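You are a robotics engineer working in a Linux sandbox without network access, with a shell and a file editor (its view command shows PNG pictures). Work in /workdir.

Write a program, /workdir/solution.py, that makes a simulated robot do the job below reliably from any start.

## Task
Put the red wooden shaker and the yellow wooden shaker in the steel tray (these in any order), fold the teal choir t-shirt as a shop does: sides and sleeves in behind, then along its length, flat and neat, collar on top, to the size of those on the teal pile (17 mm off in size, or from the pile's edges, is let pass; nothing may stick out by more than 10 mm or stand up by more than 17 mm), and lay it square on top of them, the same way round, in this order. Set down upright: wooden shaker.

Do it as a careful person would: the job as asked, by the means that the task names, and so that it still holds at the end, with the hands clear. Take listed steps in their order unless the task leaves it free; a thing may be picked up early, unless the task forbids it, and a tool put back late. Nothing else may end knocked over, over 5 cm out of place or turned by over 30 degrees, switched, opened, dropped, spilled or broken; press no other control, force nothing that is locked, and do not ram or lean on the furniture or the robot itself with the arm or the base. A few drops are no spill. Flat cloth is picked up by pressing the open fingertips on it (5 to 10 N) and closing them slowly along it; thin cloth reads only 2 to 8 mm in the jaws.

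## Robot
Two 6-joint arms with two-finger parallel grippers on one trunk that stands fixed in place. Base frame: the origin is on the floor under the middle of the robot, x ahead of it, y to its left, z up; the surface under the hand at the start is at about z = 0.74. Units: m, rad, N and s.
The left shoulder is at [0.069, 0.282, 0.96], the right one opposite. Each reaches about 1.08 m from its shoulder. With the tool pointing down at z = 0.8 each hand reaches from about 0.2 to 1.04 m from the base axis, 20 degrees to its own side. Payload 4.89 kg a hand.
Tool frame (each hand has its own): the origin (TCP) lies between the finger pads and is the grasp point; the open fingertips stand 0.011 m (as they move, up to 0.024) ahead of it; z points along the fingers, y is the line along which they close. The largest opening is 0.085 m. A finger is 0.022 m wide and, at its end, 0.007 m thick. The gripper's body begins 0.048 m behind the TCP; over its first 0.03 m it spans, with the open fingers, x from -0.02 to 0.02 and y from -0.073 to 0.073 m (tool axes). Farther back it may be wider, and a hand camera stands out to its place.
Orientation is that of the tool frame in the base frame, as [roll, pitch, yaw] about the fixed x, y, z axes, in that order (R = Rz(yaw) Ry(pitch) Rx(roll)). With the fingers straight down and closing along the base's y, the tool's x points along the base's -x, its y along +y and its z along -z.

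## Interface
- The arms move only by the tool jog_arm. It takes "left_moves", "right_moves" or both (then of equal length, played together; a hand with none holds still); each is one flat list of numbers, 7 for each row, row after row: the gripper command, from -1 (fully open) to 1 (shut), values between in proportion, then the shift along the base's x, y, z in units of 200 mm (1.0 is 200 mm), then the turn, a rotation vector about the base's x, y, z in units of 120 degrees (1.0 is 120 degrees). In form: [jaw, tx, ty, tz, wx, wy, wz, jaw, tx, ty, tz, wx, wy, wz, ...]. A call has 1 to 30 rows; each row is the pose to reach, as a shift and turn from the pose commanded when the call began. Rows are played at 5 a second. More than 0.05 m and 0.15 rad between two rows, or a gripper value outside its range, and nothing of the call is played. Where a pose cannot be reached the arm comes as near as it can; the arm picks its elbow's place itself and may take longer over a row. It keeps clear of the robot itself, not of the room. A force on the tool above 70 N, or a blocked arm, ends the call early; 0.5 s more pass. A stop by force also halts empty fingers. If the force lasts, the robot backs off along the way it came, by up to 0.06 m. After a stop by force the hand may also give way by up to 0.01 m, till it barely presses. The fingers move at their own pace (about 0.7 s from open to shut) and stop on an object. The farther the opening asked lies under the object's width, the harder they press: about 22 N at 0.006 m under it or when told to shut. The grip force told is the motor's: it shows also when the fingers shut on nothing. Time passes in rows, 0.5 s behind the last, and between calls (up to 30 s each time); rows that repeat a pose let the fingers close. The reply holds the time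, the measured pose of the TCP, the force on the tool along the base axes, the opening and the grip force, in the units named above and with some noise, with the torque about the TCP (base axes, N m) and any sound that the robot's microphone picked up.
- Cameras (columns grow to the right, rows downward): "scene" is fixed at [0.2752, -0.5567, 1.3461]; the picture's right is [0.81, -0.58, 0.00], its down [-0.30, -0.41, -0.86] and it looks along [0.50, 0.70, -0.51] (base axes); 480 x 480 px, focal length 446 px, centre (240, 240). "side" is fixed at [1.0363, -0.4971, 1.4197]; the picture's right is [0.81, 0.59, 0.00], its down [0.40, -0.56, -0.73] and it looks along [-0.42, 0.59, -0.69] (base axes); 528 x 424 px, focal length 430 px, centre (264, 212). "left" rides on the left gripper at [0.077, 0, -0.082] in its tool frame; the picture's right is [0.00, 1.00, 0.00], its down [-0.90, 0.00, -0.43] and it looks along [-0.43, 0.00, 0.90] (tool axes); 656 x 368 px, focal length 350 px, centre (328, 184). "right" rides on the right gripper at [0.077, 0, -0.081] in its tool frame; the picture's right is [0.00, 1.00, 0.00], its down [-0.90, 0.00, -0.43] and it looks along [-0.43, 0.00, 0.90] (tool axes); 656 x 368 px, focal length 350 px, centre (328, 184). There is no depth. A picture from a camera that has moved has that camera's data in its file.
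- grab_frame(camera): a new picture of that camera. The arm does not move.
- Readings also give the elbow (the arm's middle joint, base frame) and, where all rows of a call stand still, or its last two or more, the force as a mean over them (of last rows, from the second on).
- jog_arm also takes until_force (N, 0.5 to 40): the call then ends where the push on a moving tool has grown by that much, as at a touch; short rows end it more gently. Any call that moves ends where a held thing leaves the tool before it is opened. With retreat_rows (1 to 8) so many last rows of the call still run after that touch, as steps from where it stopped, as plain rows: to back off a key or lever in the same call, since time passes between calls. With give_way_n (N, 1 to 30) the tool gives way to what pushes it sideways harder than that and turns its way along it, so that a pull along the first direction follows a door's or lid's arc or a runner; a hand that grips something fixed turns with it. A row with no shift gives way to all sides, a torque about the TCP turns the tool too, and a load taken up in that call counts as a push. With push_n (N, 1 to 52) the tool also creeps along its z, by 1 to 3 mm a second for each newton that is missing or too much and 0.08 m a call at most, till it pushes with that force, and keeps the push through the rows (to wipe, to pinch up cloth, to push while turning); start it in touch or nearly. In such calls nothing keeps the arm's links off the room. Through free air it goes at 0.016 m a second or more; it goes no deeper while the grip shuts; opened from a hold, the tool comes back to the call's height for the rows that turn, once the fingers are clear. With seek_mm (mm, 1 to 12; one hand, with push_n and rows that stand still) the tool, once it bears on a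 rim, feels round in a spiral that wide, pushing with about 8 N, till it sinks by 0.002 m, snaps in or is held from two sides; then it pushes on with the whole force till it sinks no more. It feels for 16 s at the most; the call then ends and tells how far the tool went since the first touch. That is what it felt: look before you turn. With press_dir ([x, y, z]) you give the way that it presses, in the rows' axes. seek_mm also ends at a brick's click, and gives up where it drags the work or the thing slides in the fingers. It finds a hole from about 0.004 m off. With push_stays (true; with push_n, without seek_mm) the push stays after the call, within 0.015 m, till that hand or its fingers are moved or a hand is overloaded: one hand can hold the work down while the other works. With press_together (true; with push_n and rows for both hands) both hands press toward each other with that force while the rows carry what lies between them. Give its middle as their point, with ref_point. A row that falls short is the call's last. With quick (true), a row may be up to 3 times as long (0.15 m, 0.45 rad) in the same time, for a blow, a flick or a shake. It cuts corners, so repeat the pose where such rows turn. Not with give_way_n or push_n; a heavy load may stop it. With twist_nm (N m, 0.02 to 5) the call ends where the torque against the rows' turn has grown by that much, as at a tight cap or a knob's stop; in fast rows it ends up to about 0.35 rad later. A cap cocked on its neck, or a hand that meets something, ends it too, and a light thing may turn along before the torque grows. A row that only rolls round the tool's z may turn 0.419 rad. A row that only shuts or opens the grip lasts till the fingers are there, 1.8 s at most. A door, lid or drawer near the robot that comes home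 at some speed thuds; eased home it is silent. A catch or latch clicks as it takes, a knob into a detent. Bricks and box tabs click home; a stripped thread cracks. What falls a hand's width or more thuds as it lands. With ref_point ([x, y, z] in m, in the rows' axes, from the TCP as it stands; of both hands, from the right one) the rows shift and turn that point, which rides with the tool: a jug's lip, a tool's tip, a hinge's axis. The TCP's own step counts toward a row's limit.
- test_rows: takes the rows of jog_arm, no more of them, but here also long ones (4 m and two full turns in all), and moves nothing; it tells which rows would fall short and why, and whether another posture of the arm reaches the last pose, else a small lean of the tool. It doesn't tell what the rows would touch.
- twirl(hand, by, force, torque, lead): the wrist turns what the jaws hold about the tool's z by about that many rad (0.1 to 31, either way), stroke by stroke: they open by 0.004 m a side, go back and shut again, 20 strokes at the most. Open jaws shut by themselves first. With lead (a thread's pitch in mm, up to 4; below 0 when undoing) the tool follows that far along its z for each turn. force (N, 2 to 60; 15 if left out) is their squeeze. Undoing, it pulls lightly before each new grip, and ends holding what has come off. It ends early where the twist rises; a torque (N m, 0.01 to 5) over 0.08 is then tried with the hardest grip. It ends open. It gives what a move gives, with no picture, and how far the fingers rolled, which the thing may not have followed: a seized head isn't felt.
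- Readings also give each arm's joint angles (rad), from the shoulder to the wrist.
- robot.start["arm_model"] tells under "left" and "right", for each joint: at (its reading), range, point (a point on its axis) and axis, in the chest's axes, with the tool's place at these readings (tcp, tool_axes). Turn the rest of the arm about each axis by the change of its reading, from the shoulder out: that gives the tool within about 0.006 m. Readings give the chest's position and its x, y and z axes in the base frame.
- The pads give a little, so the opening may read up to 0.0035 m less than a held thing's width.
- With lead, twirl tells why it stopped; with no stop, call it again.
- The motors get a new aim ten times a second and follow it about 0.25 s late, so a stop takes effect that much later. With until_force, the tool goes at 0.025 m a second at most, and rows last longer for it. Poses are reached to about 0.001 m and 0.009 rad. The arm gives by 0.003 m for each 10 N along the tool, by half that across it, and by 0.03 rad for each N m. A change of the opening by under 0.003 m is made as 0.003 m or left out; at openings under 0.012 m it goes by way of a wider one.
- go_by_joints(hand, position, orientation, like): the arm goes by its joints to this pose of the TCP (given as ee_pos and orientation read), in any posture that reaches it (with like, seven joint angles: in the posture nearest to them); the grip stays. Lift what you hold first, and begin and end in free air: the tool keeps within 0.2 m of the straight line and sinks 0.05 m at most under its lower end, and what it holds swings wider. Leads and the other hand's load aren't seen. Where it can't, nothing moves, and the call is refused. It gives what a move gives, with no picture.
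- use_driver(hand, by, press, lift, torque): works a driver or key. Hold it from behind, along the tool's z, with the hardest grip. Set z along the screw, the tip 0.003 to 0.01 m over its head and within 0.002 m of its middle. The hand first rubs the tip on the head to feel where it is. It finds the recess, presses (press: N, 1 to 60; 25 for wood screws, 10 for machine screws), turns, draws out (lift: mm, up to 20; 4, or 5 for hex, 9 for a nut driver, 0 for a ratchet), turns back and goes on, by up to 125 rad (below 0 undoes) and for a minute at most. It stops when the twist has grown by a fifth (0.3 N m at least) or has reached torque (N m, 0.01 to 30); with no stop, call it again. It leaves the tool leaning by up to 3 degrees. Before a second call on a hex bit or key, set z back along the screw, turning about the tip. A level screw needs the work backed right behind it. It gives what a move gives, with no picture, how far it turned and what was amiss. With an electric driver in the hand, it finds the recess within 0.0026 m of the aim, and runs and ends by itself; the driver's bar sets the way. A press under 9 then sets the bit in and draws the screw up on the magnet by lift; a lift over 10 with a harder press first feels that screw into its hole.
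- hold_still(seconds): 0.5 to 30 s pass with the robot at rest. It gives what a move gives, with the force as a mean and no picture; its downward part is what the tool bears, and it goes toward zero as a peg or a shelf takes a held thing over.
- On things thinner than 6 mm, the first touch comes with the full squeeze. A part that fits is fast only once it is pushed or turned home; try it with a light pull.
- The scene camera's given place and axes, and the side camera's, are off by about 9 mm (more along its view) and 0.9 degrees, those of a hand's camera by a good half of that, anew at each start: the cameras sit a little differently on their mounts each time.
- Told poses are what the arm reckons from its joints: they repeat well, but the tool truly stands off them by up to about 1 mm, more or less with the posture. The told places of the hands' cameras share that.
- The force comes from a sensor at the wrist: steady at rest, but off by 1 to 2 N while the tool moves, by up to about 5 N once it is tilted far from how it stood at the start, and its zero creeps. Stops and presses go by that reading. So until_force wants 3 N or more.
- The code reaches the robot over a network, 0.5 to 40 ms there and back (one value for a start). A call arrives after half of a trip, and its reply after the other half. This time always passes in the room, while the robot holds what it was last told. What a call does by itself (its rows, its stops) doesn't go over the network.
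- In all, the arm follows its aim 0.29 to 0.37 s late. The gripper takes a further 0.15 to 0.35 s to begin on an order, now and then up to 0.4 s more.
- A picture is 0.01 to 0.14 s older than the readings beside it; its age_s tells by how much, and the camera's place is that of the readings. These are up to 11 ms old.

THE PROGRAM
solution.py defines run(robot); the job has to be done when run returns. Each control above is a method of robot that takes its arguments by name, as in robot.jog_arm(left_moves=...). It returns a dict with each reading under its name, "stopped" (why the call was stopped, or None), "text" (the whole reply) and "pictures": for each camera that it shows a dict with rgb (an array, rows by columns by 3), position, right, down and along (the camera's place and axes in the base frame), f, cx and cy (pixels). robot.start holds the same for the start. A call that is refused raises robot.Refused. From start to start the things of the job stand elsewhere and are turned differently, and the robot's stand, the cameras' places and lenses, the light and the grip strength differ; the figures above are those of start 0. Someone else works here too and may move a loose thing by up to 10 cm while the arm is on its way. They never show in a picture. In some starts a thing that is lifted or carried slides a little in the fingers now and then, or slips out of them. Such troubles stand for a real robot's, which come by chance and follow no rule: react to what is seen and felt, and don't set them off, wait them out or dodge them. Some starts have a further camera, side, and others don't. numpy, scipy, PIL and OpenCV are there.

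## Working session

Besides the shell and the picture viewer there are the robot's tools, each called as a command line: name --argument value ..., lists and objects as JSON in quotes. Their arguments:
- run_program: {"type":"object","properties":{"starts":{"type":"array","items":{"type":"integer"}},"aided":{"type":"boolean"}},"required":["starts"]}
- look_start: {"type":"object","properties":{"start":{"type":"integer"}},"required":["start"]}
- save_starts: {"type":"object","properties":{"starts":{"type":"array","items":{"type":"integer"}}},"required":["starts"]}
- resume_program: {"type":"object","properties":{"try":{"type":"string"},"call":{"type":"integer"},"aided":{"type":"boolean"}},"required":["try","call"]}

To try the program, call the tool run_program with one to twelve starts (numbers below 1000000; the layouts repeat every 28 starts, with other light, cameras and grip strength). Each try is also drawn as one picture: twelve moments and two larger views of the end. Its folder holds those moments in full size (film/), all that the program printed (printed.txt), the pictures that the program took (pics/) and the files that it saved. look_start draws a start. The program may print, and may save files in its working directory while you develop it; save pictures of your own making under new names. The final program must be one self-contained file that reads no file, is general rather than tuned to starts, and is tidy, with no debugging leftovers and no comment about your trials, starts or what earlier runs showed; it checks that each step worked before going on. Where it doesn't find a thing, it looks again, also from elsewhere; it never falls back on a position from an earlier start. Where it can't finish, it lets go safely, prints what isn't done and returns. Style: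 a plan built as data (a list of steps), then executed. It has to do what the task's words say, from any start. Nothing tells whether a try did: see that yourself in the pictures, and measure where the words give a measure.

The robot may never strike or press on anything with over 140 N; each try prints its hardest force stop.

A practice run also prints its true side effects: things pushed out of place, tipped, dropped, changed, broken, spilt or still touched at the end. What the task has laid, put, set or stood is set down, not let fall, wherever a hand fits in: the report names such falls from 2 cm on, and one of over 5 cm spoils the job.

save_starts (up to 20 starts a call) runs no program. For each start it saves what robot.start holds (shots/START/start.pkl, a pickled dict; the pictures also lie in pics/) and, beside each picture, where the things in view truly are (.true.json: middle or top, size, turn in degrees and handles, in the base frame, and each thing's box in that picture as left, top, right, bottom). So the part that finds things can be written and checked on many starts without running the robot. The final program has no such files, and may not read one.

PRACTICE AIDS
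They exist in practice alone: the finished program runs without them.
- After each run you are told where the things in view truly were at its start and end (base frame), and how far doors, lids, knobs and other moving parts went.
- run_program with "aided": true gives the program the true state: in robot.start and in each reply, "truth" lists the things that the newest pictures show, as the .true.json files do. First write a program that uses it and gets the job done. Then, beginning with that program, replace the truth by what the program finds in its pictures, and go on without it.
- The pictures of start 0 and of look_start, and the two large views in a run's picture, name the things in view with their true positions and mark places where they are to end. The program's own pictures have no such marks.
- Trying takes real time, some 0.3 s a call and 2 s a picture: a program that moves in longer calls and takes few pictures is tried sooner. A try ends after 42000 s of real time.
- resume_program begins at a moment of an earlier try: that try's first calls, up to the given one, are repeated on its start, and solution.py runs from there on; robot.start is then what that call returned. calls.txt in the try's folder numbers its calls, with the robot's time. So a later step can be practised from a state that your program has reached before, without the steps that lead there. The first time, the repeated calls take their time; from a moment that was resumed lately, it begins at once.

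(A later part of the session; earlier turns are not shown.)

```bash
cd /workdir; wc -l src/*.py solution.py; cat src/*.py | diff - solution.py && echo same; ls runs | tail -20
```

```text
    74 src/a_base.py
   204 src/b_see.py
   103 src/c_things.py
   122 src/c_wear.py
   148 src/d_arms.py
    95 src/e_look.py
   173 src/f_shakers.py
   254 src/g_cloth.py
    96 src/z_plan.py
  1269 solution.py
  2538 total
same
028_start40
028_start42
028_start45
028_start48
028_start50
028_start53
028_start54
028_start55
029_start56
029_start57
029_start58
029_start59
029_start60
029_start61
029_start65
029_start67
029_start69
029_start75
029_start80
029_start82
```

```bash
cd /workdir; cat src/z_plan.py src/g_cloth.py
```

```text
# ---------------------------------------------------------------- the plan

LET_PASS = 0.017


@dataclass
class Step:
    """An action, with the look and the check that tell whether it is still needed.

    A step without an action only checks; if it is not met, that is reported and the plan goes on.
    """
    name: str
    look: callable
    done: callable
    action: callable = None
    tries: int = 3


def lies_at(shirt, goal, distance, angle):
    frame = shirt.frame
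    return norm(frame.origin - goal.origin) < distance and abs(wrap(frame.heading - goal.heading)) < angle


def has_pile_size(job):
    return all(abs(np.array(job.shirt.size()) - (FOLDED_LENGTH, FOLDED_WIDTH)) <= LET_PASS)


PLAN = [
    Step('look the table over', None, lambda job: job.shirt_side is not None, survey),
    Step('put the shakers in the tray', look_at_shakers, shakers_in_tray, put_shaker_in_tray, tries=10),
    Step('fold the first side in', look_at_shirt, lambda job: job.shirt.stage >= HALF_FOLDED, fold_first_side),
    Step('fold the second side in', look_at_shirt, lambda job: job.shirt.stage >= STRIP, fold_second_side),
    Step('turn the strip', look_at_shirt, lambda job: lies_at(job.shirt, slanted(job), 0.03, 7), turn_strip),
    Step('fold it along its length', look_at_shirt, lambda job: job.shirt.stage == PACKET, fold_length),
    Step("have it at the pile's size", None, has_pile_size),
    Step('make room for the pile', look_at_shirt, lambda job: lies_at(job.shirt, beyond(dock(job)), 0.025, 8),
         lambda job: slide_packet(job, beyond(dock(job)))),
    Step('fetch the pile', look_at_pile, lambda job: lies_at(job.pile, dock(job), 0.05, 15),
         lambda job: push_pile(job, dock(job))),
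    Step('line the shirt up with the pile', look_at_shirt, lambda job: lies_at(job.shirt, beyond(job.pile.frame), 0.012, 4),
         lambda job: slide_packet(job, beyond(job.pile.frame))),
    Step('lay the shirt on the pile', look_for_packet, lambda job: job.laid, lay_on_pile),
    Step('have it square on the pile', None, lambda job: lies_at(job.shirt, job.pile.frame, LET_PASS, 6)),
    Step('put the pile back', look_at_pile, lambda job: lies_at(job.pile, job.pile_home, 0.035, 15),
         lambda job: push_pile(job, job.pile_home)),
    Step('have the shakers still in the tray', look_at_shakers, shakers_in_tray),
]


def let_go(job):
    """Sets down on the table whatever the hands still hold, opens them and lifts them clear."""
    arms = job.arms
    shut = [hand for hand in HANDS if arms.openings[hand] == SHUT]
    if shut:
        arms.grip(**dict.fromkeys(shut, SHUT))
        holding = [hand for hand in shut if arms.width(hand) > EMPTY_JAWS]
        if holding:
            x, _, z = np.min([arms.tip(hand) for hand in holding], axis=0)
            if x < job.table_edge:
                arms.shift(holding, np.array([job.table_edge + 0.3 - x, 0, 0]), speed=0.15)
            arms.shift(holding, up(TABLE - z), until_force=4)
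        arms.grip(**{hand: min(arms.width(hand) + 0.025, WIDE_OPEN) for hand in shut})
    low = [hand for hand in HANDS if arms.tip(hand)[2] < 0.89]
    if low:
        arms.move({hand: [Aim(at(arms.tip(hand), 0.9))] for hand in low}, speed=0.15)


def carry_out(step, job):
    """Looks, checks and acts in turn till the step is done or its tries are spent. Tells which."""
    for tries_left in range(step.tries if step.action else 0, -1, -1):
        try:
            if step.look:
                step.look(job)
            if step.done(job):
                return True
            if tries_left:
                step.action(job)
        except Trouble as trouble:
            print(f'{step.name}: {trouble}')
            try:
                let_go(job)
            except Trouble as further:
                print(f'letting go: {further}')
    return False


def run(robot):
    job, not_done = Job(Arms(robot)), []
    for index, step in enumerate(PLAN):
        if not carry_out(step, job):
            not_done += PLAN[index:] if step.action else [step]
            if step.action:
                break
    print('Not done: ' + '; '.join(step.name for step in not_done) if not_done else 'The job is done.')


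# ---------------------------------------------------------------- handling cloth

EMPTY_JAWS = 0.0012


@dataclass
class Grip:
    """Where a hand is to press on cloth. The fingers close across the yaw and lean along it as reach demands."""
    point: np.ndarray
    yaw: float
    opening: float
    height: float = 0.0005
    lean: np.ndarray = None

    def aim(self, hand, above=0.0):
        lean = min(stance(hand, self.point, self.yaw), 35) * unit(self.yaw) if self.lean is None else self.lean
        z = TABLE + self.height + 0.011 * np.sin(np.radians(norm(lean))) + above
        return Aim(at(self.point, z), self.yaw, lean, self.opening)


def approach(arms, grips, heights):
    arms.move({hand: [grip.aim(hand, above) for above in heights] for hand, grip in grips.items()})


def pinch(arms, grips, least=0.002):
    """Presses the open fingertips on the cloth and closes them slowly along it. A good bite reads at least that much."""
    approach(arms, grips, (0.08, 0.03, 0))
    arms.move({hand: [Aim(arms.tip(hand) + (-1) ** row * at(0.0003 * unit(grip.yaw), 0),
                          opening=grip.opening * max(1 - row / 4, 0)) for row in range(1, 8)]
               for hand, grip in grips.items()}, push_n=7, press_dir=DOWN)
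    check_hold(arms, grips, least)


def check_hold(arms, hands, least=EMPTY_JAWS):
    for hand in hands:
        if arms.width(hand) < least:
            raise Trouble(f'the {hand} hand has no proper hold on the cloth')


def carry(arms, hands, frame, stations, upright=False, **options):
    """Moves hands as if they were fixed to the frame, which goes through stations of (frame, height)."""
    ways = {}
    for hand in hands:
        state = arms.state(hand)
        ways[hand] = [Aim(at(goal.world(frame.local(state[:2])), state[2] if z is None else z),
                          state[3] + goal.heading - frame.heading, state[4:6] * (1 - upright * (index + 1) / len(stations)))
                      for index, (goal, z) in enumerate(stations)]
    arms.move(ways, **options)


def between(frame, goal, count):
    """Frames that lead from one to the other in even steps."""
    return [Frame(frame.origin + share * (goal.origin - frame.origin), frame.heading + share * (goal.heading - frame.heading))
            for share in np.arange(1, count + 1) / count]


def slide(arms, grips, start, end):
    """Slides what lies under the open fingers over the table, as if it were fixed to a frame that goes from start to end."""
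    approach(arms, grips, (0.08, 0.012))
    for hand in grips:
        if not arms.shift([hand], up(-0.04), until_force=3):
            raise Trouble(f'the {hand} hand did not touch the shirt')
    carry(arms, grips, start, [(frame, None) for frame in between(start, end, 6)], speed=0.1, push_n=3, press_dir=DOWN)
    arms.shift(grips, up(0.06))


def brush_off(arms, way, rise):
    """Lets go of an edge that has been folded over, and brushes it out flat the way it came."""
    arms.move({hand: [Aim(arms.tip(hand) + at(0.015 * way, 0), opening=0.04)] for hand in HANDS})
    arms.move({hand: [Aim(arms.tip(hand) + at(0.03 * way, rise)), Aim(arms.tip(hand) + at(0.03 * way, 0.06))]
               for hand in HANDS}, speed=0.12)


# ---------------------------------------------------------------- folding

PINCH_LINE = -0.097
SHOULDER_BITE = 0.02
SHOULDER_LANES = {'left': -0.078, 'right': 0.078}
# The shoulders' way over the strip as (u, v, height). It swerves, so that the loose sleeve lands pointing inward.
OVER_THE_HEM = [(0.307, 0.02, 0.104), (0.21, 0.025, 0.113), (0.1, 0.017, 0.096)]


def tray_side(job):
    return job.tray.world(rectangle(TRAY_LENGTH, TRAY_WIDTH))[:, 1].min()


def fold_first_side(job):
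    """Lifts the shirt by its right fold line, and draws it over the table's edge so that it lands face down."""
    arms, shirt, edge = job.arms, job.shirt.frame, job.table_edge
    hem, shoulder = job.shirt.spot(0.018, PINCH_LINE), job.shirt.spot(0.397, PINCH_LINE)
    turn = next((turn for turn in (0, 10, 20) if stance('left', hem, shirt.heading - turn) <= 22), 30)
    park(arms, 'right')
    pinch(arms, {'left': Grip(hem, shirt.heading - turn, 0.036)})
    arms.move({'left': [Aim(arms.tip('left') + up(0.005), lean=33 * unit(-75))]})
    pinch(arms, {'right': Grip(shoulder, shirt.heading, 0.036)})
    arms.shift(['right'], at(0.003 * unit(shirt.heading), 0.005))

    held = Frame(hem, shirt.heading).moved(0.19)
    lifted = Frame(held.origin + (-0.05, 0.02), held.heading - 3)
    y = tray_side(job) - 0.04 - 0.208
    hanging = Frame(np.array([edge - 0.12, y]), -90)
    rise = zip([lifted] + between(lifted, hanging, 12), np.linspace(0.81, 1.09, 13))
    carry(arms, HANDS, held, list(rise), upright=True)
    check_hold(arms, HANDS)
    wipe = [(-0.12, 0.09), (-0.04, 0.045), (0.28, 0.035), (0.35, 0.008)]
    carry(arms, HANDS, hanging, [(Frame(np.array([edge + x, y]), -90), TABLE + z) for x, z in wipe], speed=0.17)
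    job.shirt = Shirt(HALF_FOLDED, Frame(np.array([edge + 0.37, y]), -90).moved(-0.208, -HALF_WIDTH))
    arms.grip(left=0.03, right=0.03)
    arms.shift(HANDS, up(0.06))


def fold_second_side(job):
    """Turns the other side over by the hem's corner and the sleeve's tip."""
    arms, shirt = job.arms, job.shirt
    frame, across = shirt.frame, unit(shirt.frame.heading + 90)
    fold = np.polyfit(*shirt.outline.side(frame, (0.37, HALF_WIDTH), (0.04, HALF_WIDTH)).T, 1)
    grips = {'left': Grip(shirt.spot(0.02, -0.15), frame.heading, 0.036),
             'right': Grip(shirt.spot(0.336, -0.234), frame.heading, 0.04)}
    pinch(arms, grips)
    ways = {}
    for hand, slack in zip(HANDS, (0.012, 0.02)):
        u, v = frame.local(grips[hand].point)
        radius = np.polyval(fold, u) - FOLDED_WIDTH - 0.003 - v - slack
        ways[hand] = [Aim(at(grips[hand].point + radius * (1 - np.cos(angle)) * across,
                             TABLE + 0.008 + 0.007 * angle / np.pi + 0.75 * radius * np.sin(angle)))
                      for angle in np.linspace(0, np.pi, 7)[1:]]
    arms.move(ways, speed=0.15)
    job.shirt = Shirt(STRIP, frame)
    brush_off(arms, across, 0.002)


def slanted(job):
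    """Where the strip has to lie for both hands to reach its shoulders."""
    return Frame(np.array([job.table_edge + 0.385, tray_side(job) - 0.11]), -135)


def turn_strip(job):
    frame, goal = job.shirt.frame, slanted(job)
    lean = stance('left', goal.world([0.06, -0.05]), outward('left', goal.origin)) * unit(outward('left', goal.origin))
    grips = {'left': Grip(frame.world([0.06, -0.05]), frame.heading + 75, 0.02, 0.012, lean),
             'right': Grip(frame.world([0.35, 0]), frame.heading + 180, WIDE_OPEN, 0.012)}
    slide(job.arms, grips, frame.moved(0.22), goal.moved(0.22))
    job.shirt = Shirt(STRIP, goal)


def fold_length(job):
    """Takes both shoulders, draws the strip back within reach, and turns its collar end over onto the hem."""
    arms, shirt = job.arms, job.shirt
    frame, yaw = shirt.frame, shirt.frame.heading + 90
    bites = {hand: shirt.outline.reach(frame, v, 0.427) - SHOULDER_BITE for hand, v in SHOULDER_LANES.items()}
    grips = {hand: Grip(frame.world([bites[hand], v]), yaw, 0.042, 0.002) for hand, v in SHOULDER_LANES.items()}
    grips['left'].lean = max(stance('left', grips['left'].point, yaw), 22) * unit(yaw)
    pinch(arms, grips)
    arms.move({hand: [Aim(arms.tip(hand) + at(np.sign(v) * 0.004 * unit(yaw), 0.015))] for hand, v in SHOULDER_LANES.items()})

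    start = np.mean(list(bites.values()))
    draw = next(u for u in np.arange(0.03, 0.3, 0.01) if stance('right', frame.world([u, 0.078]), yaw, 0.8) <= 5)
    arc = [(frame.moved(draw + u, v), TABLE + z) for u, v, z in [(start, 0, 0.025), (start - 0.03, 0, 0.068)] + OVER_THE_HEM]
    carry(arms, HANDS, frame.moved(start), arc, speed=0.15)
    check_hold(arms, HANDS)
    hem = find_hem(arms, frame.moved(draw))
    carry(arms, HANDS, arc[-1][0], [(hem.moved(0.03, 0.004), TABLE + 0.056), (hem.moved(-0.004, 0.002), TABLE + 0.02)], speed=0.12)
    job.shirt = Shirt(PACKET, hem.moved(0.18, 0, 180))
    brush_off(arms, -unit(hem.heading), 0.009)


def find_hem(arms, frame):
    """The strip's frame, set on its hem as each hand sees its own corner from above."""
    left, right = (arms.look(hand).outline(TABLE + 0.004, TABLE + 0.007).around(frame.world([-0.03, v]), 0.12)
                   for hand, v in zip(HANDS, (-0.06, 0.06)))
    return (left + right).fit(SHAPES[STRIP], frame.moved(0.012), gates=(0.12, 0.08, 0.05, 0.03, 0.02, 0.012))


# ---------------------------------------------------------------- onto the pile

PILE_GAP = 0.055


def dock(job):
    """Where the pile has to stand for both hands to reach it, with room for the packet beyond its collar."""
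    return Frame(np.array([job.table_edge + 0.1, min(tray_side(job) - 0.305, -0.2)]), 28).moved(-FOLDED_LENGTH / 2)


def beyond(pile):
    return pile.moved(FOLDED_LENGTH + PILE_GAP)


def slide_packet(job, goal):
    start, end = job.shirt.frame.moved(0.1), goal.moved(0.1)
    yaw = outward('right', end.origin) + start.heading - end.heading
    slide(job.arms, {'right': Grip(start.origin, yaw, WIDE_OPEN, 0.02, UPRIGHT)}, start, end)
    job.shirt = Shirt(PACKET, goal)


def sideways_curve(start, end, side):
    """Frames that lead from one to the other and always move straight to their left (side 1) or right (-1)."""
    pace = 1.1 * side * norm(end.origin - start.origin)
    curve = CubicHermiteSpline([0, 1], [start.origin, end.origin], pace * np.array([start.axes[1], end.axes[1]]))
    return [Frame(curve(share), azimuth(side * curve(share, 1)) - 90) for share in np.linspace(0, 1, 17)]


def push_pile(job, goal):
    """Shoves the pile to the goal, with the open fingers low against its side."""
    arms = job.arms
    start, end = job.pile.frame.moved(FOLDED_LENGTH / 2), goal.moved(FOLDED_LENGTH / 2)
    ahead, aside = start.local(end.origin)
    if abs(ahead) > 2 * abs(aside):
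        raise Trouble('the pile cannot be pushed there from its side')
    side = np.sign(aside)
    lever = np.clip(0.0004 * side * (end.heading - start.heading), 0, 0.02)
    lean = 15 if side < 0 else -stance('right', start.world([lever, -0.125]), start.heading - 90)

    def aim(frame, gap=0.0, above=0.0):
        yaw = frame.heading + 90 * side
        z = TABLE - 0.008 + 0.011 * abs(np.sin(np.radians(lean))) + above
        return Aim(at(frame.world([lever, -side * (HALF_WIDTH + 0.009 + gap)]), z), yaw, lean * unit(yaw), WIDE_OPEN)

    arms.move({'right': [aim(start, 0.022, 0.14), aim(start, 0.022, 0.08)]})
    arms.move({'right': [aim(start, 0.022)] + [aim(frame) for frame in sideways_curve(start, end, side)]}, speed=0.12)
    job.pile = Shirt(PACKET, goal)
    arms.move({'right': [aim(end, 0.025), aim(end, 0.025, 0.12)]})


def lay_on_pile(job):
    """Takes the packet by both corners of its fold and draws it up onto the pile."""
    arms, packet, pile = job.arms, job.shirt.frame, job.pile.frame.moved(0, -0.004)
    ahead, yaw = unit(packet.heading), packet.heading - 90
    lanes = {'left': 0.07, 'right': -0.07}
    aside = {'left': 18 * unit(yaw), 'right': UPRIGHT}
    pinch(arms, {hand: Grip(packet.world([0.018, v]), yaw, 0.05, 0.002, 12 * ahead + aside[hand])
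                 for hand, v in lanes.items()}, least=0.005)
    way = [(packet.moved(0.018), 0.03, 12), (packet.moved(-0.002), 0.105, 15), (pile.moved(0.23), 0.14, 15),
           (pile.moved(0.13), 0.14, 20), (pile.moved(0.07), 0.123, 30), (pile.moved(0.026), PILE_TOP - TABLE + 0.016, 40)]
    arms.move({hand: [Aim(at(frame.world([0, v + np.sign(v) * 0.002]), TABLE + z), frame.heading - 90, lean * ahead + aside[hand])
                      for frame, z, lean in way] for hand, v in lanes.items()}, speed=0.12)
    check_hold(arms, HANDS)
    arms.grip(left=0.03, right=0.03)
    arms.move({hand: [Aim(arms.tip(hand) + at(-0.04 * ahead, 0.008)), Aim(arms.tip(hand) + at(-0.05 * ahead, 0.07))]
               for hand in HANDS}, speed=0.12)


def look_for_packet(job):
    """Looks whether the packet still lies beyond the pile, and finds it there or on top."""
    arms, place = job.arms, Shirt(PACKET, beyond(job.pile.frame)).middle
    park(arms, 'left')
    arms.move({'right': [vantage(place, 0.33)]})
    view = arms.look('right')
    job.laid = view.sample(view.teal, grid(place, 0.07, 0.01, TABLE)).mean() < 0.1
    if job.laid:
        job.shirt = sight_pile(job)
    else:
        look_at_shirt(job)
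```

```bash
cd /workdir; cat src/a_base.py src/b_see.py src/c_things.py
```

```text
"""Puts two shakers in a tray, folds a t-shirt as a shop does and lays it on its pile."""
from dataclasses import dataclass

import cv2
import numpy as np
from scipy.interpolate import CubicHermiteSpline
from scipy.optimize import brentq, least_squares, minimize
from scipy.spatial.transform import Rotation

TABLE = 0.74
HANDS = ('left', 'right')

# The shirt's left half as it lies face up: u from the hem to the collar, v to the left.
COLLAR = [(0.436, 0.067), (0.449, 0.053), (0.439, 0.038), (0.433, 0.012)]
OPEN_HALF = [(0.0, 0.166), (0.262, 0.166), (0.247, 0.205), (0.342, 0.261), (0.399, 0.16)] + COLLAR
LOGO_U, LOGO_RADIUS = 0.303, 0.035
FOLDED_LENGTH, FOLDED_WIDTH, FOLDED_THICKNESS = 0.229, 0.189, 0.021
PILE_TOP = TABLE + 2 * FOLDED_THICKNESS
SHAKER_RADIUS, SHAKER_HEIGHT = 0.021, 0.06
TRAY_LENGTH, TRAY_WIDTH, TRAY_FLOOR, TRAY_RIM = 0.15, 0.13, TABLE + 0.004, TABLE + 0.03


class Trouble(Exception):
    """A step did not go as it should."""


# ---------------------------------------------------------------- geometry

def unit(degrees):
    return np.array([np.cos(np.radians(degrees)), np.sin(np.radians(degrees))])


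def azimuth(vector):
    return float(np.degrees(np.arctan2(vector[1], vector[0])))


def wrap(degrees, period=360):
    return (degrees + period / 2) % period - period / 2


def at(point, z):
    return np.array([point[0], point[1], z])


def up(height):
    return np.array([0.0, 0.0, height])


def norm(vector):
    return np.linalg.norm(vector, axis=-1)


@dataclass
class Frame:
    """A place and a heading on the table; u runs along the heading and v to its left."""
    origin: np.ndarray
    heading: float

    @property
    def axes(self):
        return np.array([unit(self.heading), unit(self.heading + 90)])

    def world(self, local):
        return self.origin + np.asarray(local, float) @ self.axes

    def local(self, world):
        return (np.asarray(world, float)[..., :2] - self.origin) @ self.axes.T

    def moved(self, u=0.0, v=0.0, turn=0.0):
        return Frame(self.world([u, v]), self.heading + turn)


def rectangle(length, width):
    return np.array([(-1, -1), (1, -1), (1, 1), (-1, 1)]) * (length / 2, width / 2)


# ---------------------------------------------------------------- pictures

class View:
    """A hand camera's picture. The mount is how far the camera sits off its given place."""

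    def __init__(self, picture, pose, opening, mount):
        self.picture = picture
        self.rgb = cv2.GaussianBlur(picture['rgb'].astype(np.float32), (0, 0), 0.8)
        self.middle = np.array([picture['cx'], picture['cy']]) - 0.5
        self.remount(mount)
        self.clear = self._clear_of_fingers(pose, opening)
        red, green, blue = cv2.split(self.rgb)
        teal = ((green - red) / (green + red + 20) > 0.07).astype(np.uint8)
        self.teal = cv2.morphologyEx(teal, cv2.MORPH_OPEN, disc(3))
        among_teal = cv2.morphologyEx(self.teal, cv2.MORPH_CLOSE, disc(25)) > 0
        pale = (blue > 0.66 * red) & (red > 1.5 * np.median(red[self.teal > 0]) if self.teal.any() else False)
        self.lettering = among_teal & pale & (red > 0.8 * green)

    def remount(self, mount):
        given = np.array([self.picture[key] for key in ('right', 'down', 'along')], float).T
        self.position = np.array(self.picture['position'], float) + given @ mount[:3]
        self.axes = given @ Rotation.from_rotvec(mount[3:]).as_matrix()

    def pixels(self, points):
        local = (np.asarray(points, float) - self.position) @ self.axes
        return self.middle + self.picture['f'] * local[..., :2] / np.maximum(local[..., 2:], 0.01)

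    def ground(self, pixels, z):
        """Where the rays through these pixels meet the level z."""
        flat = (np.asarray(pixels, float) - self.middle) / self.picture['f']
        rays = flat @ self.axes[:, :2].T + self.axes[:, 2]
        reach = (z - self.position[2]) / np.minimum(rays[..., 2], -0.01)
        return self.position[:2] + reach[..., None] * rays[..., :2]

    def sample(self, image, points):
        """The image's values at points in the room; zero outside of the picture."""
        pixels = self.pixels(points).astype(np.float32)
        rows = pixels.reshape(-1, pixels.shape[-2], 2)
        return cv2.remap(image, rows, None, cv2.INTER_LINEAR).reshape(pixels.shape[:-1] + image.shape[2:])

    def _clear_of_fingers(self, pose, opening):
        position, orientation = pose
        clear = np.zeros(self.rgb.shape[:2], np.uint8)
        clear[3:-3, 3:-3] = 1
        inner, tip = opening / 2 - 0.004, 0.026 - 0.013 * (opening / 0.085) ** 2
        finger = [(x, y, z) for x in (-0.014, 0.014) for y, z in
                  ((inner, tip), (inner + 0.014, tip), (inner, -0.04), (inner + 0.034, -0.04))]
        for side in (-1, 1):
            corners = self.pixels(position + (np.array(finger) * (1, side, 1)) @ orientation.T)
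            cv2.fillConvexPoly(clear, cv2.convexHull(corners.astype(np.int32)), 0)
        return clear

    def tints(self):
        """How much redder and how much bluer than the table top each pixel is."""
        red, green, blue = cv2.split(np.log(cv2.GaussianBlur(self.rgb, (0, 0), 1.0) + 4))
        redness, blueness = red - green, blue - green
        wood = (self.clear > 0) & (abs(redness - 0.32) < 0.14) & (abs(blueness + 0.6) < 0.25)
        if wood.sum() < 500:
            raise Trouble('the table is not in view')
        return redness - np.median(redness[wood]), blueness - np.median(blueness[wood])

    def paint(self, colour):
        redness, blueness = self.tints()
        painted = redness > 0.22 if colour == 'red' else \
            (3 * redness + blueness < -0.5) & (blueness < 0.05) & (abs(redness + 0.1) < 0.25)
        painted = cv2.morphologyEx(painted.astype(np.uint8) & self.clear, cv2.MORPH_OPEN, disc(5))
        return cv2.morphologyEx(painted, cv2.MORPH_CLOSE, disc(13))

    def cloth(self):
        """The teal patches, with their prints filled in, as contours."""
        closed = cv2.morphologyEx(self.teal | self.lettering, cv2.MORPH_CLOSE, disc(5))
        return [contour[:, 0] for contour in outer_contours(closed) if cv2.contourArea(contour) > 1500]

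    def cloth_edge(self):
        """Pixels on the cloth's visible outline, and for each a pixel just outside of it."""
        edge, outside = [np.zeros((0, 2))], [np.zeros((0, 2))]
        for contour in self.cloth():
            along = (np.roll(contour, -4, 0) - np.roll(contour, 4, 0)).astype(float)
            normal = along[:, ::-1] * (-1, 1) / np.maximum(norm(along), 1e-6)[:, None]
            seen = self.clear[contour[:, 1], contour[:, 0]] > 0
            edge.append((contour + 0.5 * normal)[seen][::2])
            outside.append((contour + 1.5 * normal)[seen][::2])
        return np.vstack(edge), np.vstack(outside)

    def outline(self, near_z, far_z=None):
        """The cloth's outline on the table. Edges that face the camera lie at near_z, others at far_z."""
        edge, outside = self.cloth_edge()
        points = self.ground(edge, near_z)
        along = self.ground(edge + (outside - edge)[:, ::-1] * (1, -1), near_z) - points
        normals = along[:, ::-1] * (1, -1) / np.maximum(norm(along), 1e-9)[:, None]
        normals *= np.sign(np.sum(normals * (self.ground(outside, near_z) - points), axis=1))[:, None]
        if far_z is not None:
            away = np.sum(normals * (points - self.position[:2]), axis=1) > 0
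            points[away] = self.ground(edge[away], far_z)
        return Outline(points, normals)

    def logos(self):
        """The rims, in pixels, of the whole yellow discs that lie on teal cloth."""
        red, green, blue = cv2.split(self.rgb)
        on_cloth = np.zeros_like(self.teal)
        cv2.drawContours(on_cloth, self.cloth(), -1, 1, cv2.FILLED)
        yellow = (on_cloth > 0) & (red > green) & (red - blue > 0.3 * red + 10)
        rims = []
        for contour in outer_contours(yellow.astype(np.uint8)):
            rim = cv2.convexHull(contour)[:, 0].astype(float)
            area = cv2.contourArea(self.ground(rim, TABLE + 0.02).astype(np.float32))
            if 0.55 < area / (np.pi * LOGO_RADIUS ** 2) < 1.4:
                rims.append(rim)
        return rims

    def logo_places(self, z):
        return [centroid(self.ground(rim, z)) for rim in self.logos()]


def disc(size):
    return cv2.getStructuringElement(cv2.MORPH_ELLIPSE, (size, size))


def outer_contours(mask):
    return cv2.findContours(mask, cv2.RETR_EXTERNAL, cv2.CHAIN_APPROX_NONE)[0]


def centroid(polygon):
    moments = cv2.moments((polygon * 1000).astype(np.float32))
    return np.array([moments['m10'], moments['m01']]) / moments['m00'] / 1000


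def edge_gaps(polygon, points, normals):
    """For each point: how far it lies outside of, and how far from, the nearest edge that faces its way."""
    along = np.roll(polygon, -1, 0) - polygon
    outward = along[:, ::-1] * (1, -1) / norm(along)[:, None]
    offsets = points[:, None] - polygon
    share = np.clip(np.sum(offsets * along, axis=2) / norm(along) ** 2, 0, 1)
    distance = norm(offsets - share[..., None] * along) + (normals @ outward.T < 0.6)
    nearest, rows = distance.argmin(axis=1), np.arange(len(points))
    return np.sum(offsets[rows, nearest] * outward[nearest], axis=1), distance[rows, nearest], outward[nearest]


@dataclass
class Outline:
    """Points along the edge of cloth, each with its outward direction."""
    points: np.ndarray
    normals: np.ndarray

    def __add__(self, other):
        return Outline(np.vstack([self.points, other.points]), np.vstack([self.normals, other.normals]))

    def local(self, frame):
        return frame.local(self.points), self.normals @ frame.axes.T

    def around(self, point, radius):
        near = norm(self.points - point) < radius
        return Outline(self.points[near], self.normals[near])

    def fit(self, polygon, frame, gates=(0.08, 0.05, 0.03, 0.02, 0.012, 0.008, 0.008)):
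        """Moves the frame till the polygon in it lies on the outline."""
        for gate in np.repeat(gates, 2):
            points, normals = self.local(frame)
            gap, distance, outward = edge_gaps(polygon, points, normals)
            weight = np.clip(1 - (distance / gate) ** 2, 0, 1)[:, None]
            lever = points[:, 0] * outward[:, 1] - points[:, 1] * outward[:, 0]
            system = np.column_stack([outward, lever]) * weight
            u, v, turn = np.linalg.solve(system.T @ system + np.diag([1, 1, 0.02]), system.T @ (gap * weight[:, 0]))
            frame = frame.moved(u, v, np.degrees(turn))
        return frame

    def cover(self, polygon, frame, within=0.008):
        """The share of the polygon's edge that the outline runs along."""
        ends = np.roll(polygon, -1, 0)
        marks = np.vstack([np.linspace(a, b, int(norm(b - a) / 0.01) + 1, endpoint=False) for a, b in zip(polygon, ends)])
        if not len(self.points):
            return 0.0
        return float(np.mean(norm(marks[:, None] - frame.local(self.points)).min(axis=1) < within))

    def side(self, frame, start, end, gate=0.03):
        """The straight edge near the one from start to end (cloth on its left), as its two ends."""
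        start, end = np.array(start, float), np.array(end, float)
        length = norm(end - start)
        edge = Frame(frame.world(start), frame.heading + azimuth(end - start))
        points, normals = self.local(edge)
        along, across = points[(points[:, 0] > 0) & (points[:, 0] < length)
                               & (abs(points[:, 1]) < gate) & (normals[:, 1] < -0.8)].T
        if len(along) < 8 or np.ptp(along) < 0.3 * length:
            raise Trouble('an edge of the cloth is not where it should be')
        line = np.array([0.0, np.median(across)])
        for scale in (0.01, 0.006, 0.004, 0.003):
            line = np.polyfit(along, across, 1, w=1 / (1 + ((across - np.polyval(line, along)) / scale) ** 2))
        return frame.local(edge.world([(s, np.polyval(line, s)) for s in (0, length)]))

    def farthest(self, frame, v, half_width, u_range):
        """How far along u the cloth reaches in the lane about v."""
        u, across = frame.local(self.points).T
        lane = u[(abs(across - v) < half_width) & (u > u_range[0]) & (u < u_range[1])]
        if len(lane) < 2:
            raise Trouble('an end of the cloth is not where it should be')
        return float(np.sort(lane)[-2])

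    def reach(self, frame, v, usual):
        """Where the end of the cloth crosses the lane about v; as usual, if it is not seen there."""
        u, across = frame.local(self.points).T
        lane = u[(abs(across - v) < 0.006) & (abs(u - usual) < 0.025) & (self.normals @ unit(frame.heading) > 0.5)]
        return float(np.median(lane)) if len(lane) else usual


def grid(middle, half, step, z):
    """A square of points at one level; rows run along x and columns along y."""
    steps = np.arange(-half, half + step / 2, step)
    return np.stack(np.broadcast_arrays(middle[0] + steps[:, None], middle[1] + steps, z), axis=-1)


def find_table_edge(view):
    """The x at which the floor gives way to the table's near edge, or None."""
    redness, blueness = view.tints()
    points = grid(view.position[:2] + (0.12, 0), 0.2, 0.002, TABLE)
    seen = view.sample(view.clear, points) > 0
    floor = seen & (view.sample(blueness, points) > 0.13) & (view.sample(redness, points) > -0.12)
    top = seen & ~floor
    steps = [floor[row - 5:row].mean() * top[row:row + 5].mean() for row in range(5, len(points) - 5)]
    return float(points[5 + int(np.argmax(steps)), 0, 0] - 0.001) if max(steps) > 0.25 else None


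def find_tray(view):
    """The frame of the tray's rim, with u along its length, or None."""
    redness, blueness = view.tints()
    seen = ((cv2.dilate(view.paint('red') | view.paint('yellow'), disc(5)) == 0) & (view.clear > 0)).astype(np.float32)
    steel = cv2.GaussianBlur(np.where((redness > -0.45) & (blueness > 0.17), seen, -seen), (0, 0), 1.5)
    cells = grid((0, 0), 0.1, 0.003, 0).reshape(-1, 3)[:, :2]
    outside = (abs(cells) - (TRAY_LENGTH / 2, TRAY_WIDTH / 2)).max(axis=1)
    inside, around = cells[outside < 0], cells[abs(outside - 0.01) < 0.01]

    def mean(image, part, guess):
        places = Frame(guess[:2], 1000 * guess[2]).world(part)
        return view.sample(image, np.column_stack([places, np.full(len(places), TRAY_RIM)])).mean()

    def mismatch(guess):
        return mean(steel, around, guess) - mean(steel, inside, guess)

    points = grid(view.position[:2], 0.5, 0.005, TRAY_RIM)
    level = view.sample(steel, points)
    blobs = cv2.blur(level, (22, 22)) - 0.9 * cv2.blur(level, (44, 44))
    middle = points[np.unravel_index(blobs.argmax(), blobs.shape)][:2]
    starts = sorted((np.array([*middle, heading / 1000]) for heading in range(0, 180, 15)), key=mismatch)
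    best = min((minimize(mismatch, start, method='Nelder-Mead',
                         options=dict(initial_simplex=start + np.eye(4, 3) * 0.012, xatol=2e-4, fatol=1e-3))
                for start in starts[:4]), key=lambda result: result.fun).x
    plain = all(mean(seen, part, best) > 0.55 and sign * mean(steel, part, best) > 0.55 * mean(seen, part, best)
                for part, sign in ((inside, 1), (around, -1)))
    return Frame(best[:2], wrap(1000 * best[2], 180)) if plain else None


@dataclass
class Shaker:
    """Where a shaker is; the axis is its heading if it lies on its side, else None."""
    place: np.ndarray
    axis: float = None
    misfit: float = 0.0

    def rims(self):
        """Points round both ends of its painted part."""
        ring = 0.02 * unit(np.arange(0, 360, 15)).T
        if self.axis is None:
            return np.array([at(self.place + point, TABLE + z) for point in ring for z in (0.012, SHAKER_HEIGHT)])
        frame = Frame(self.place, self.axis)
        return np.array([at(frame.world([u, v]), TABLE + SHAKER_RADIUS + z) for v, z in ring for u in (-0.029, 0.029)])


def fit_shaker(view, pixels):
    """The standing or lying cylinder that best explains a silhouette."""
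    ways = unit(np.arange(0, 360, 15))
    extents = (pixels @ ways).max(axis=0)
    start = view.ground(pixels.mean(axis=0), TABLE + 0.03)

    def misfit(guess):
        rims = Shaker(guess[:2], *(1000 * guess[2:])).rims()
        return ((view.pixels(rims) @ ways).max(axis=0) - extents) * norm(rims[0] - view.position) / view.picture['f']

    fits = [least_squares(misfit, np.array([*start, *axis]), loss='soft_l1', f_scale=0.002, diff_step=1e-3)
            for axis in ([], [0.03], [0.09], [0.15])]
    best = min(fits, key=lambda fit: fit.cost * (1 if len(fit.x) == 2 else 1.5))
    return Shaker(best.x[:2], *(1000 * best.x[2:]), misfit=float(np.median(abs(best.fun))))


def find_shaker(view, colour):
    """The shaker of that colour, or None. The shirts' yellow logos are passed over."""
    centimetre = disc(int(0.005 * view.picture['f'] / (view.position[2] - TRAY_RIM)) * 2 + 1)
    painted = cv2.morphologyEx(view.paint(colour), cv2.MORPH_CLOSE, centimetre)
    cv2.drawContours(painted, outer_contours(painted), -1, 1, cv2.FILLED)
    contours = outer_contours(cv2.morphologyEx(painted, cv2.MORPH_OPEN, centimetre))
    around_fingers = cv2.erode(view.clear, disc(7))
    fits = []
    for contour in contours:
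        pixels = cv2.convexHull(contour)[:, 0]
        area = cv2.contourArea(view.ground(pixels, TABLE + 0.04).astype(np.float32))
        whole = around_fingers[pixels[:, 1], pixels[:, 0]].all()
        if whole and 0.0008 < area < 0.008 and not on_teal(view, pixels):
            fits.append(fit_shaker(view, pixels.astype(float)))
    return min((fit for fit in fits if fit.misfit < 0.003), key=lambda fit: fit.misfit, default=None)


def on_teal(view, pixels):
    """Whether a patch is a print: as wide as the logo, and with teal nearly all round it."""
    middle = pixels.mean(axis=0)
    ring = np.clip(middle + 1.25 * (pixels - middle), 0, np.array(view.teal.shape[::-1]) - 1).astype(int)
    width = min(cv2.minAreaRect(view.ground(pixels, TABLE + 0.01).astype(np.float32))[1])
    return view.teal[ring[:, 1], ring[:, 0]].mean() > 0.6 and width > 0.057
```

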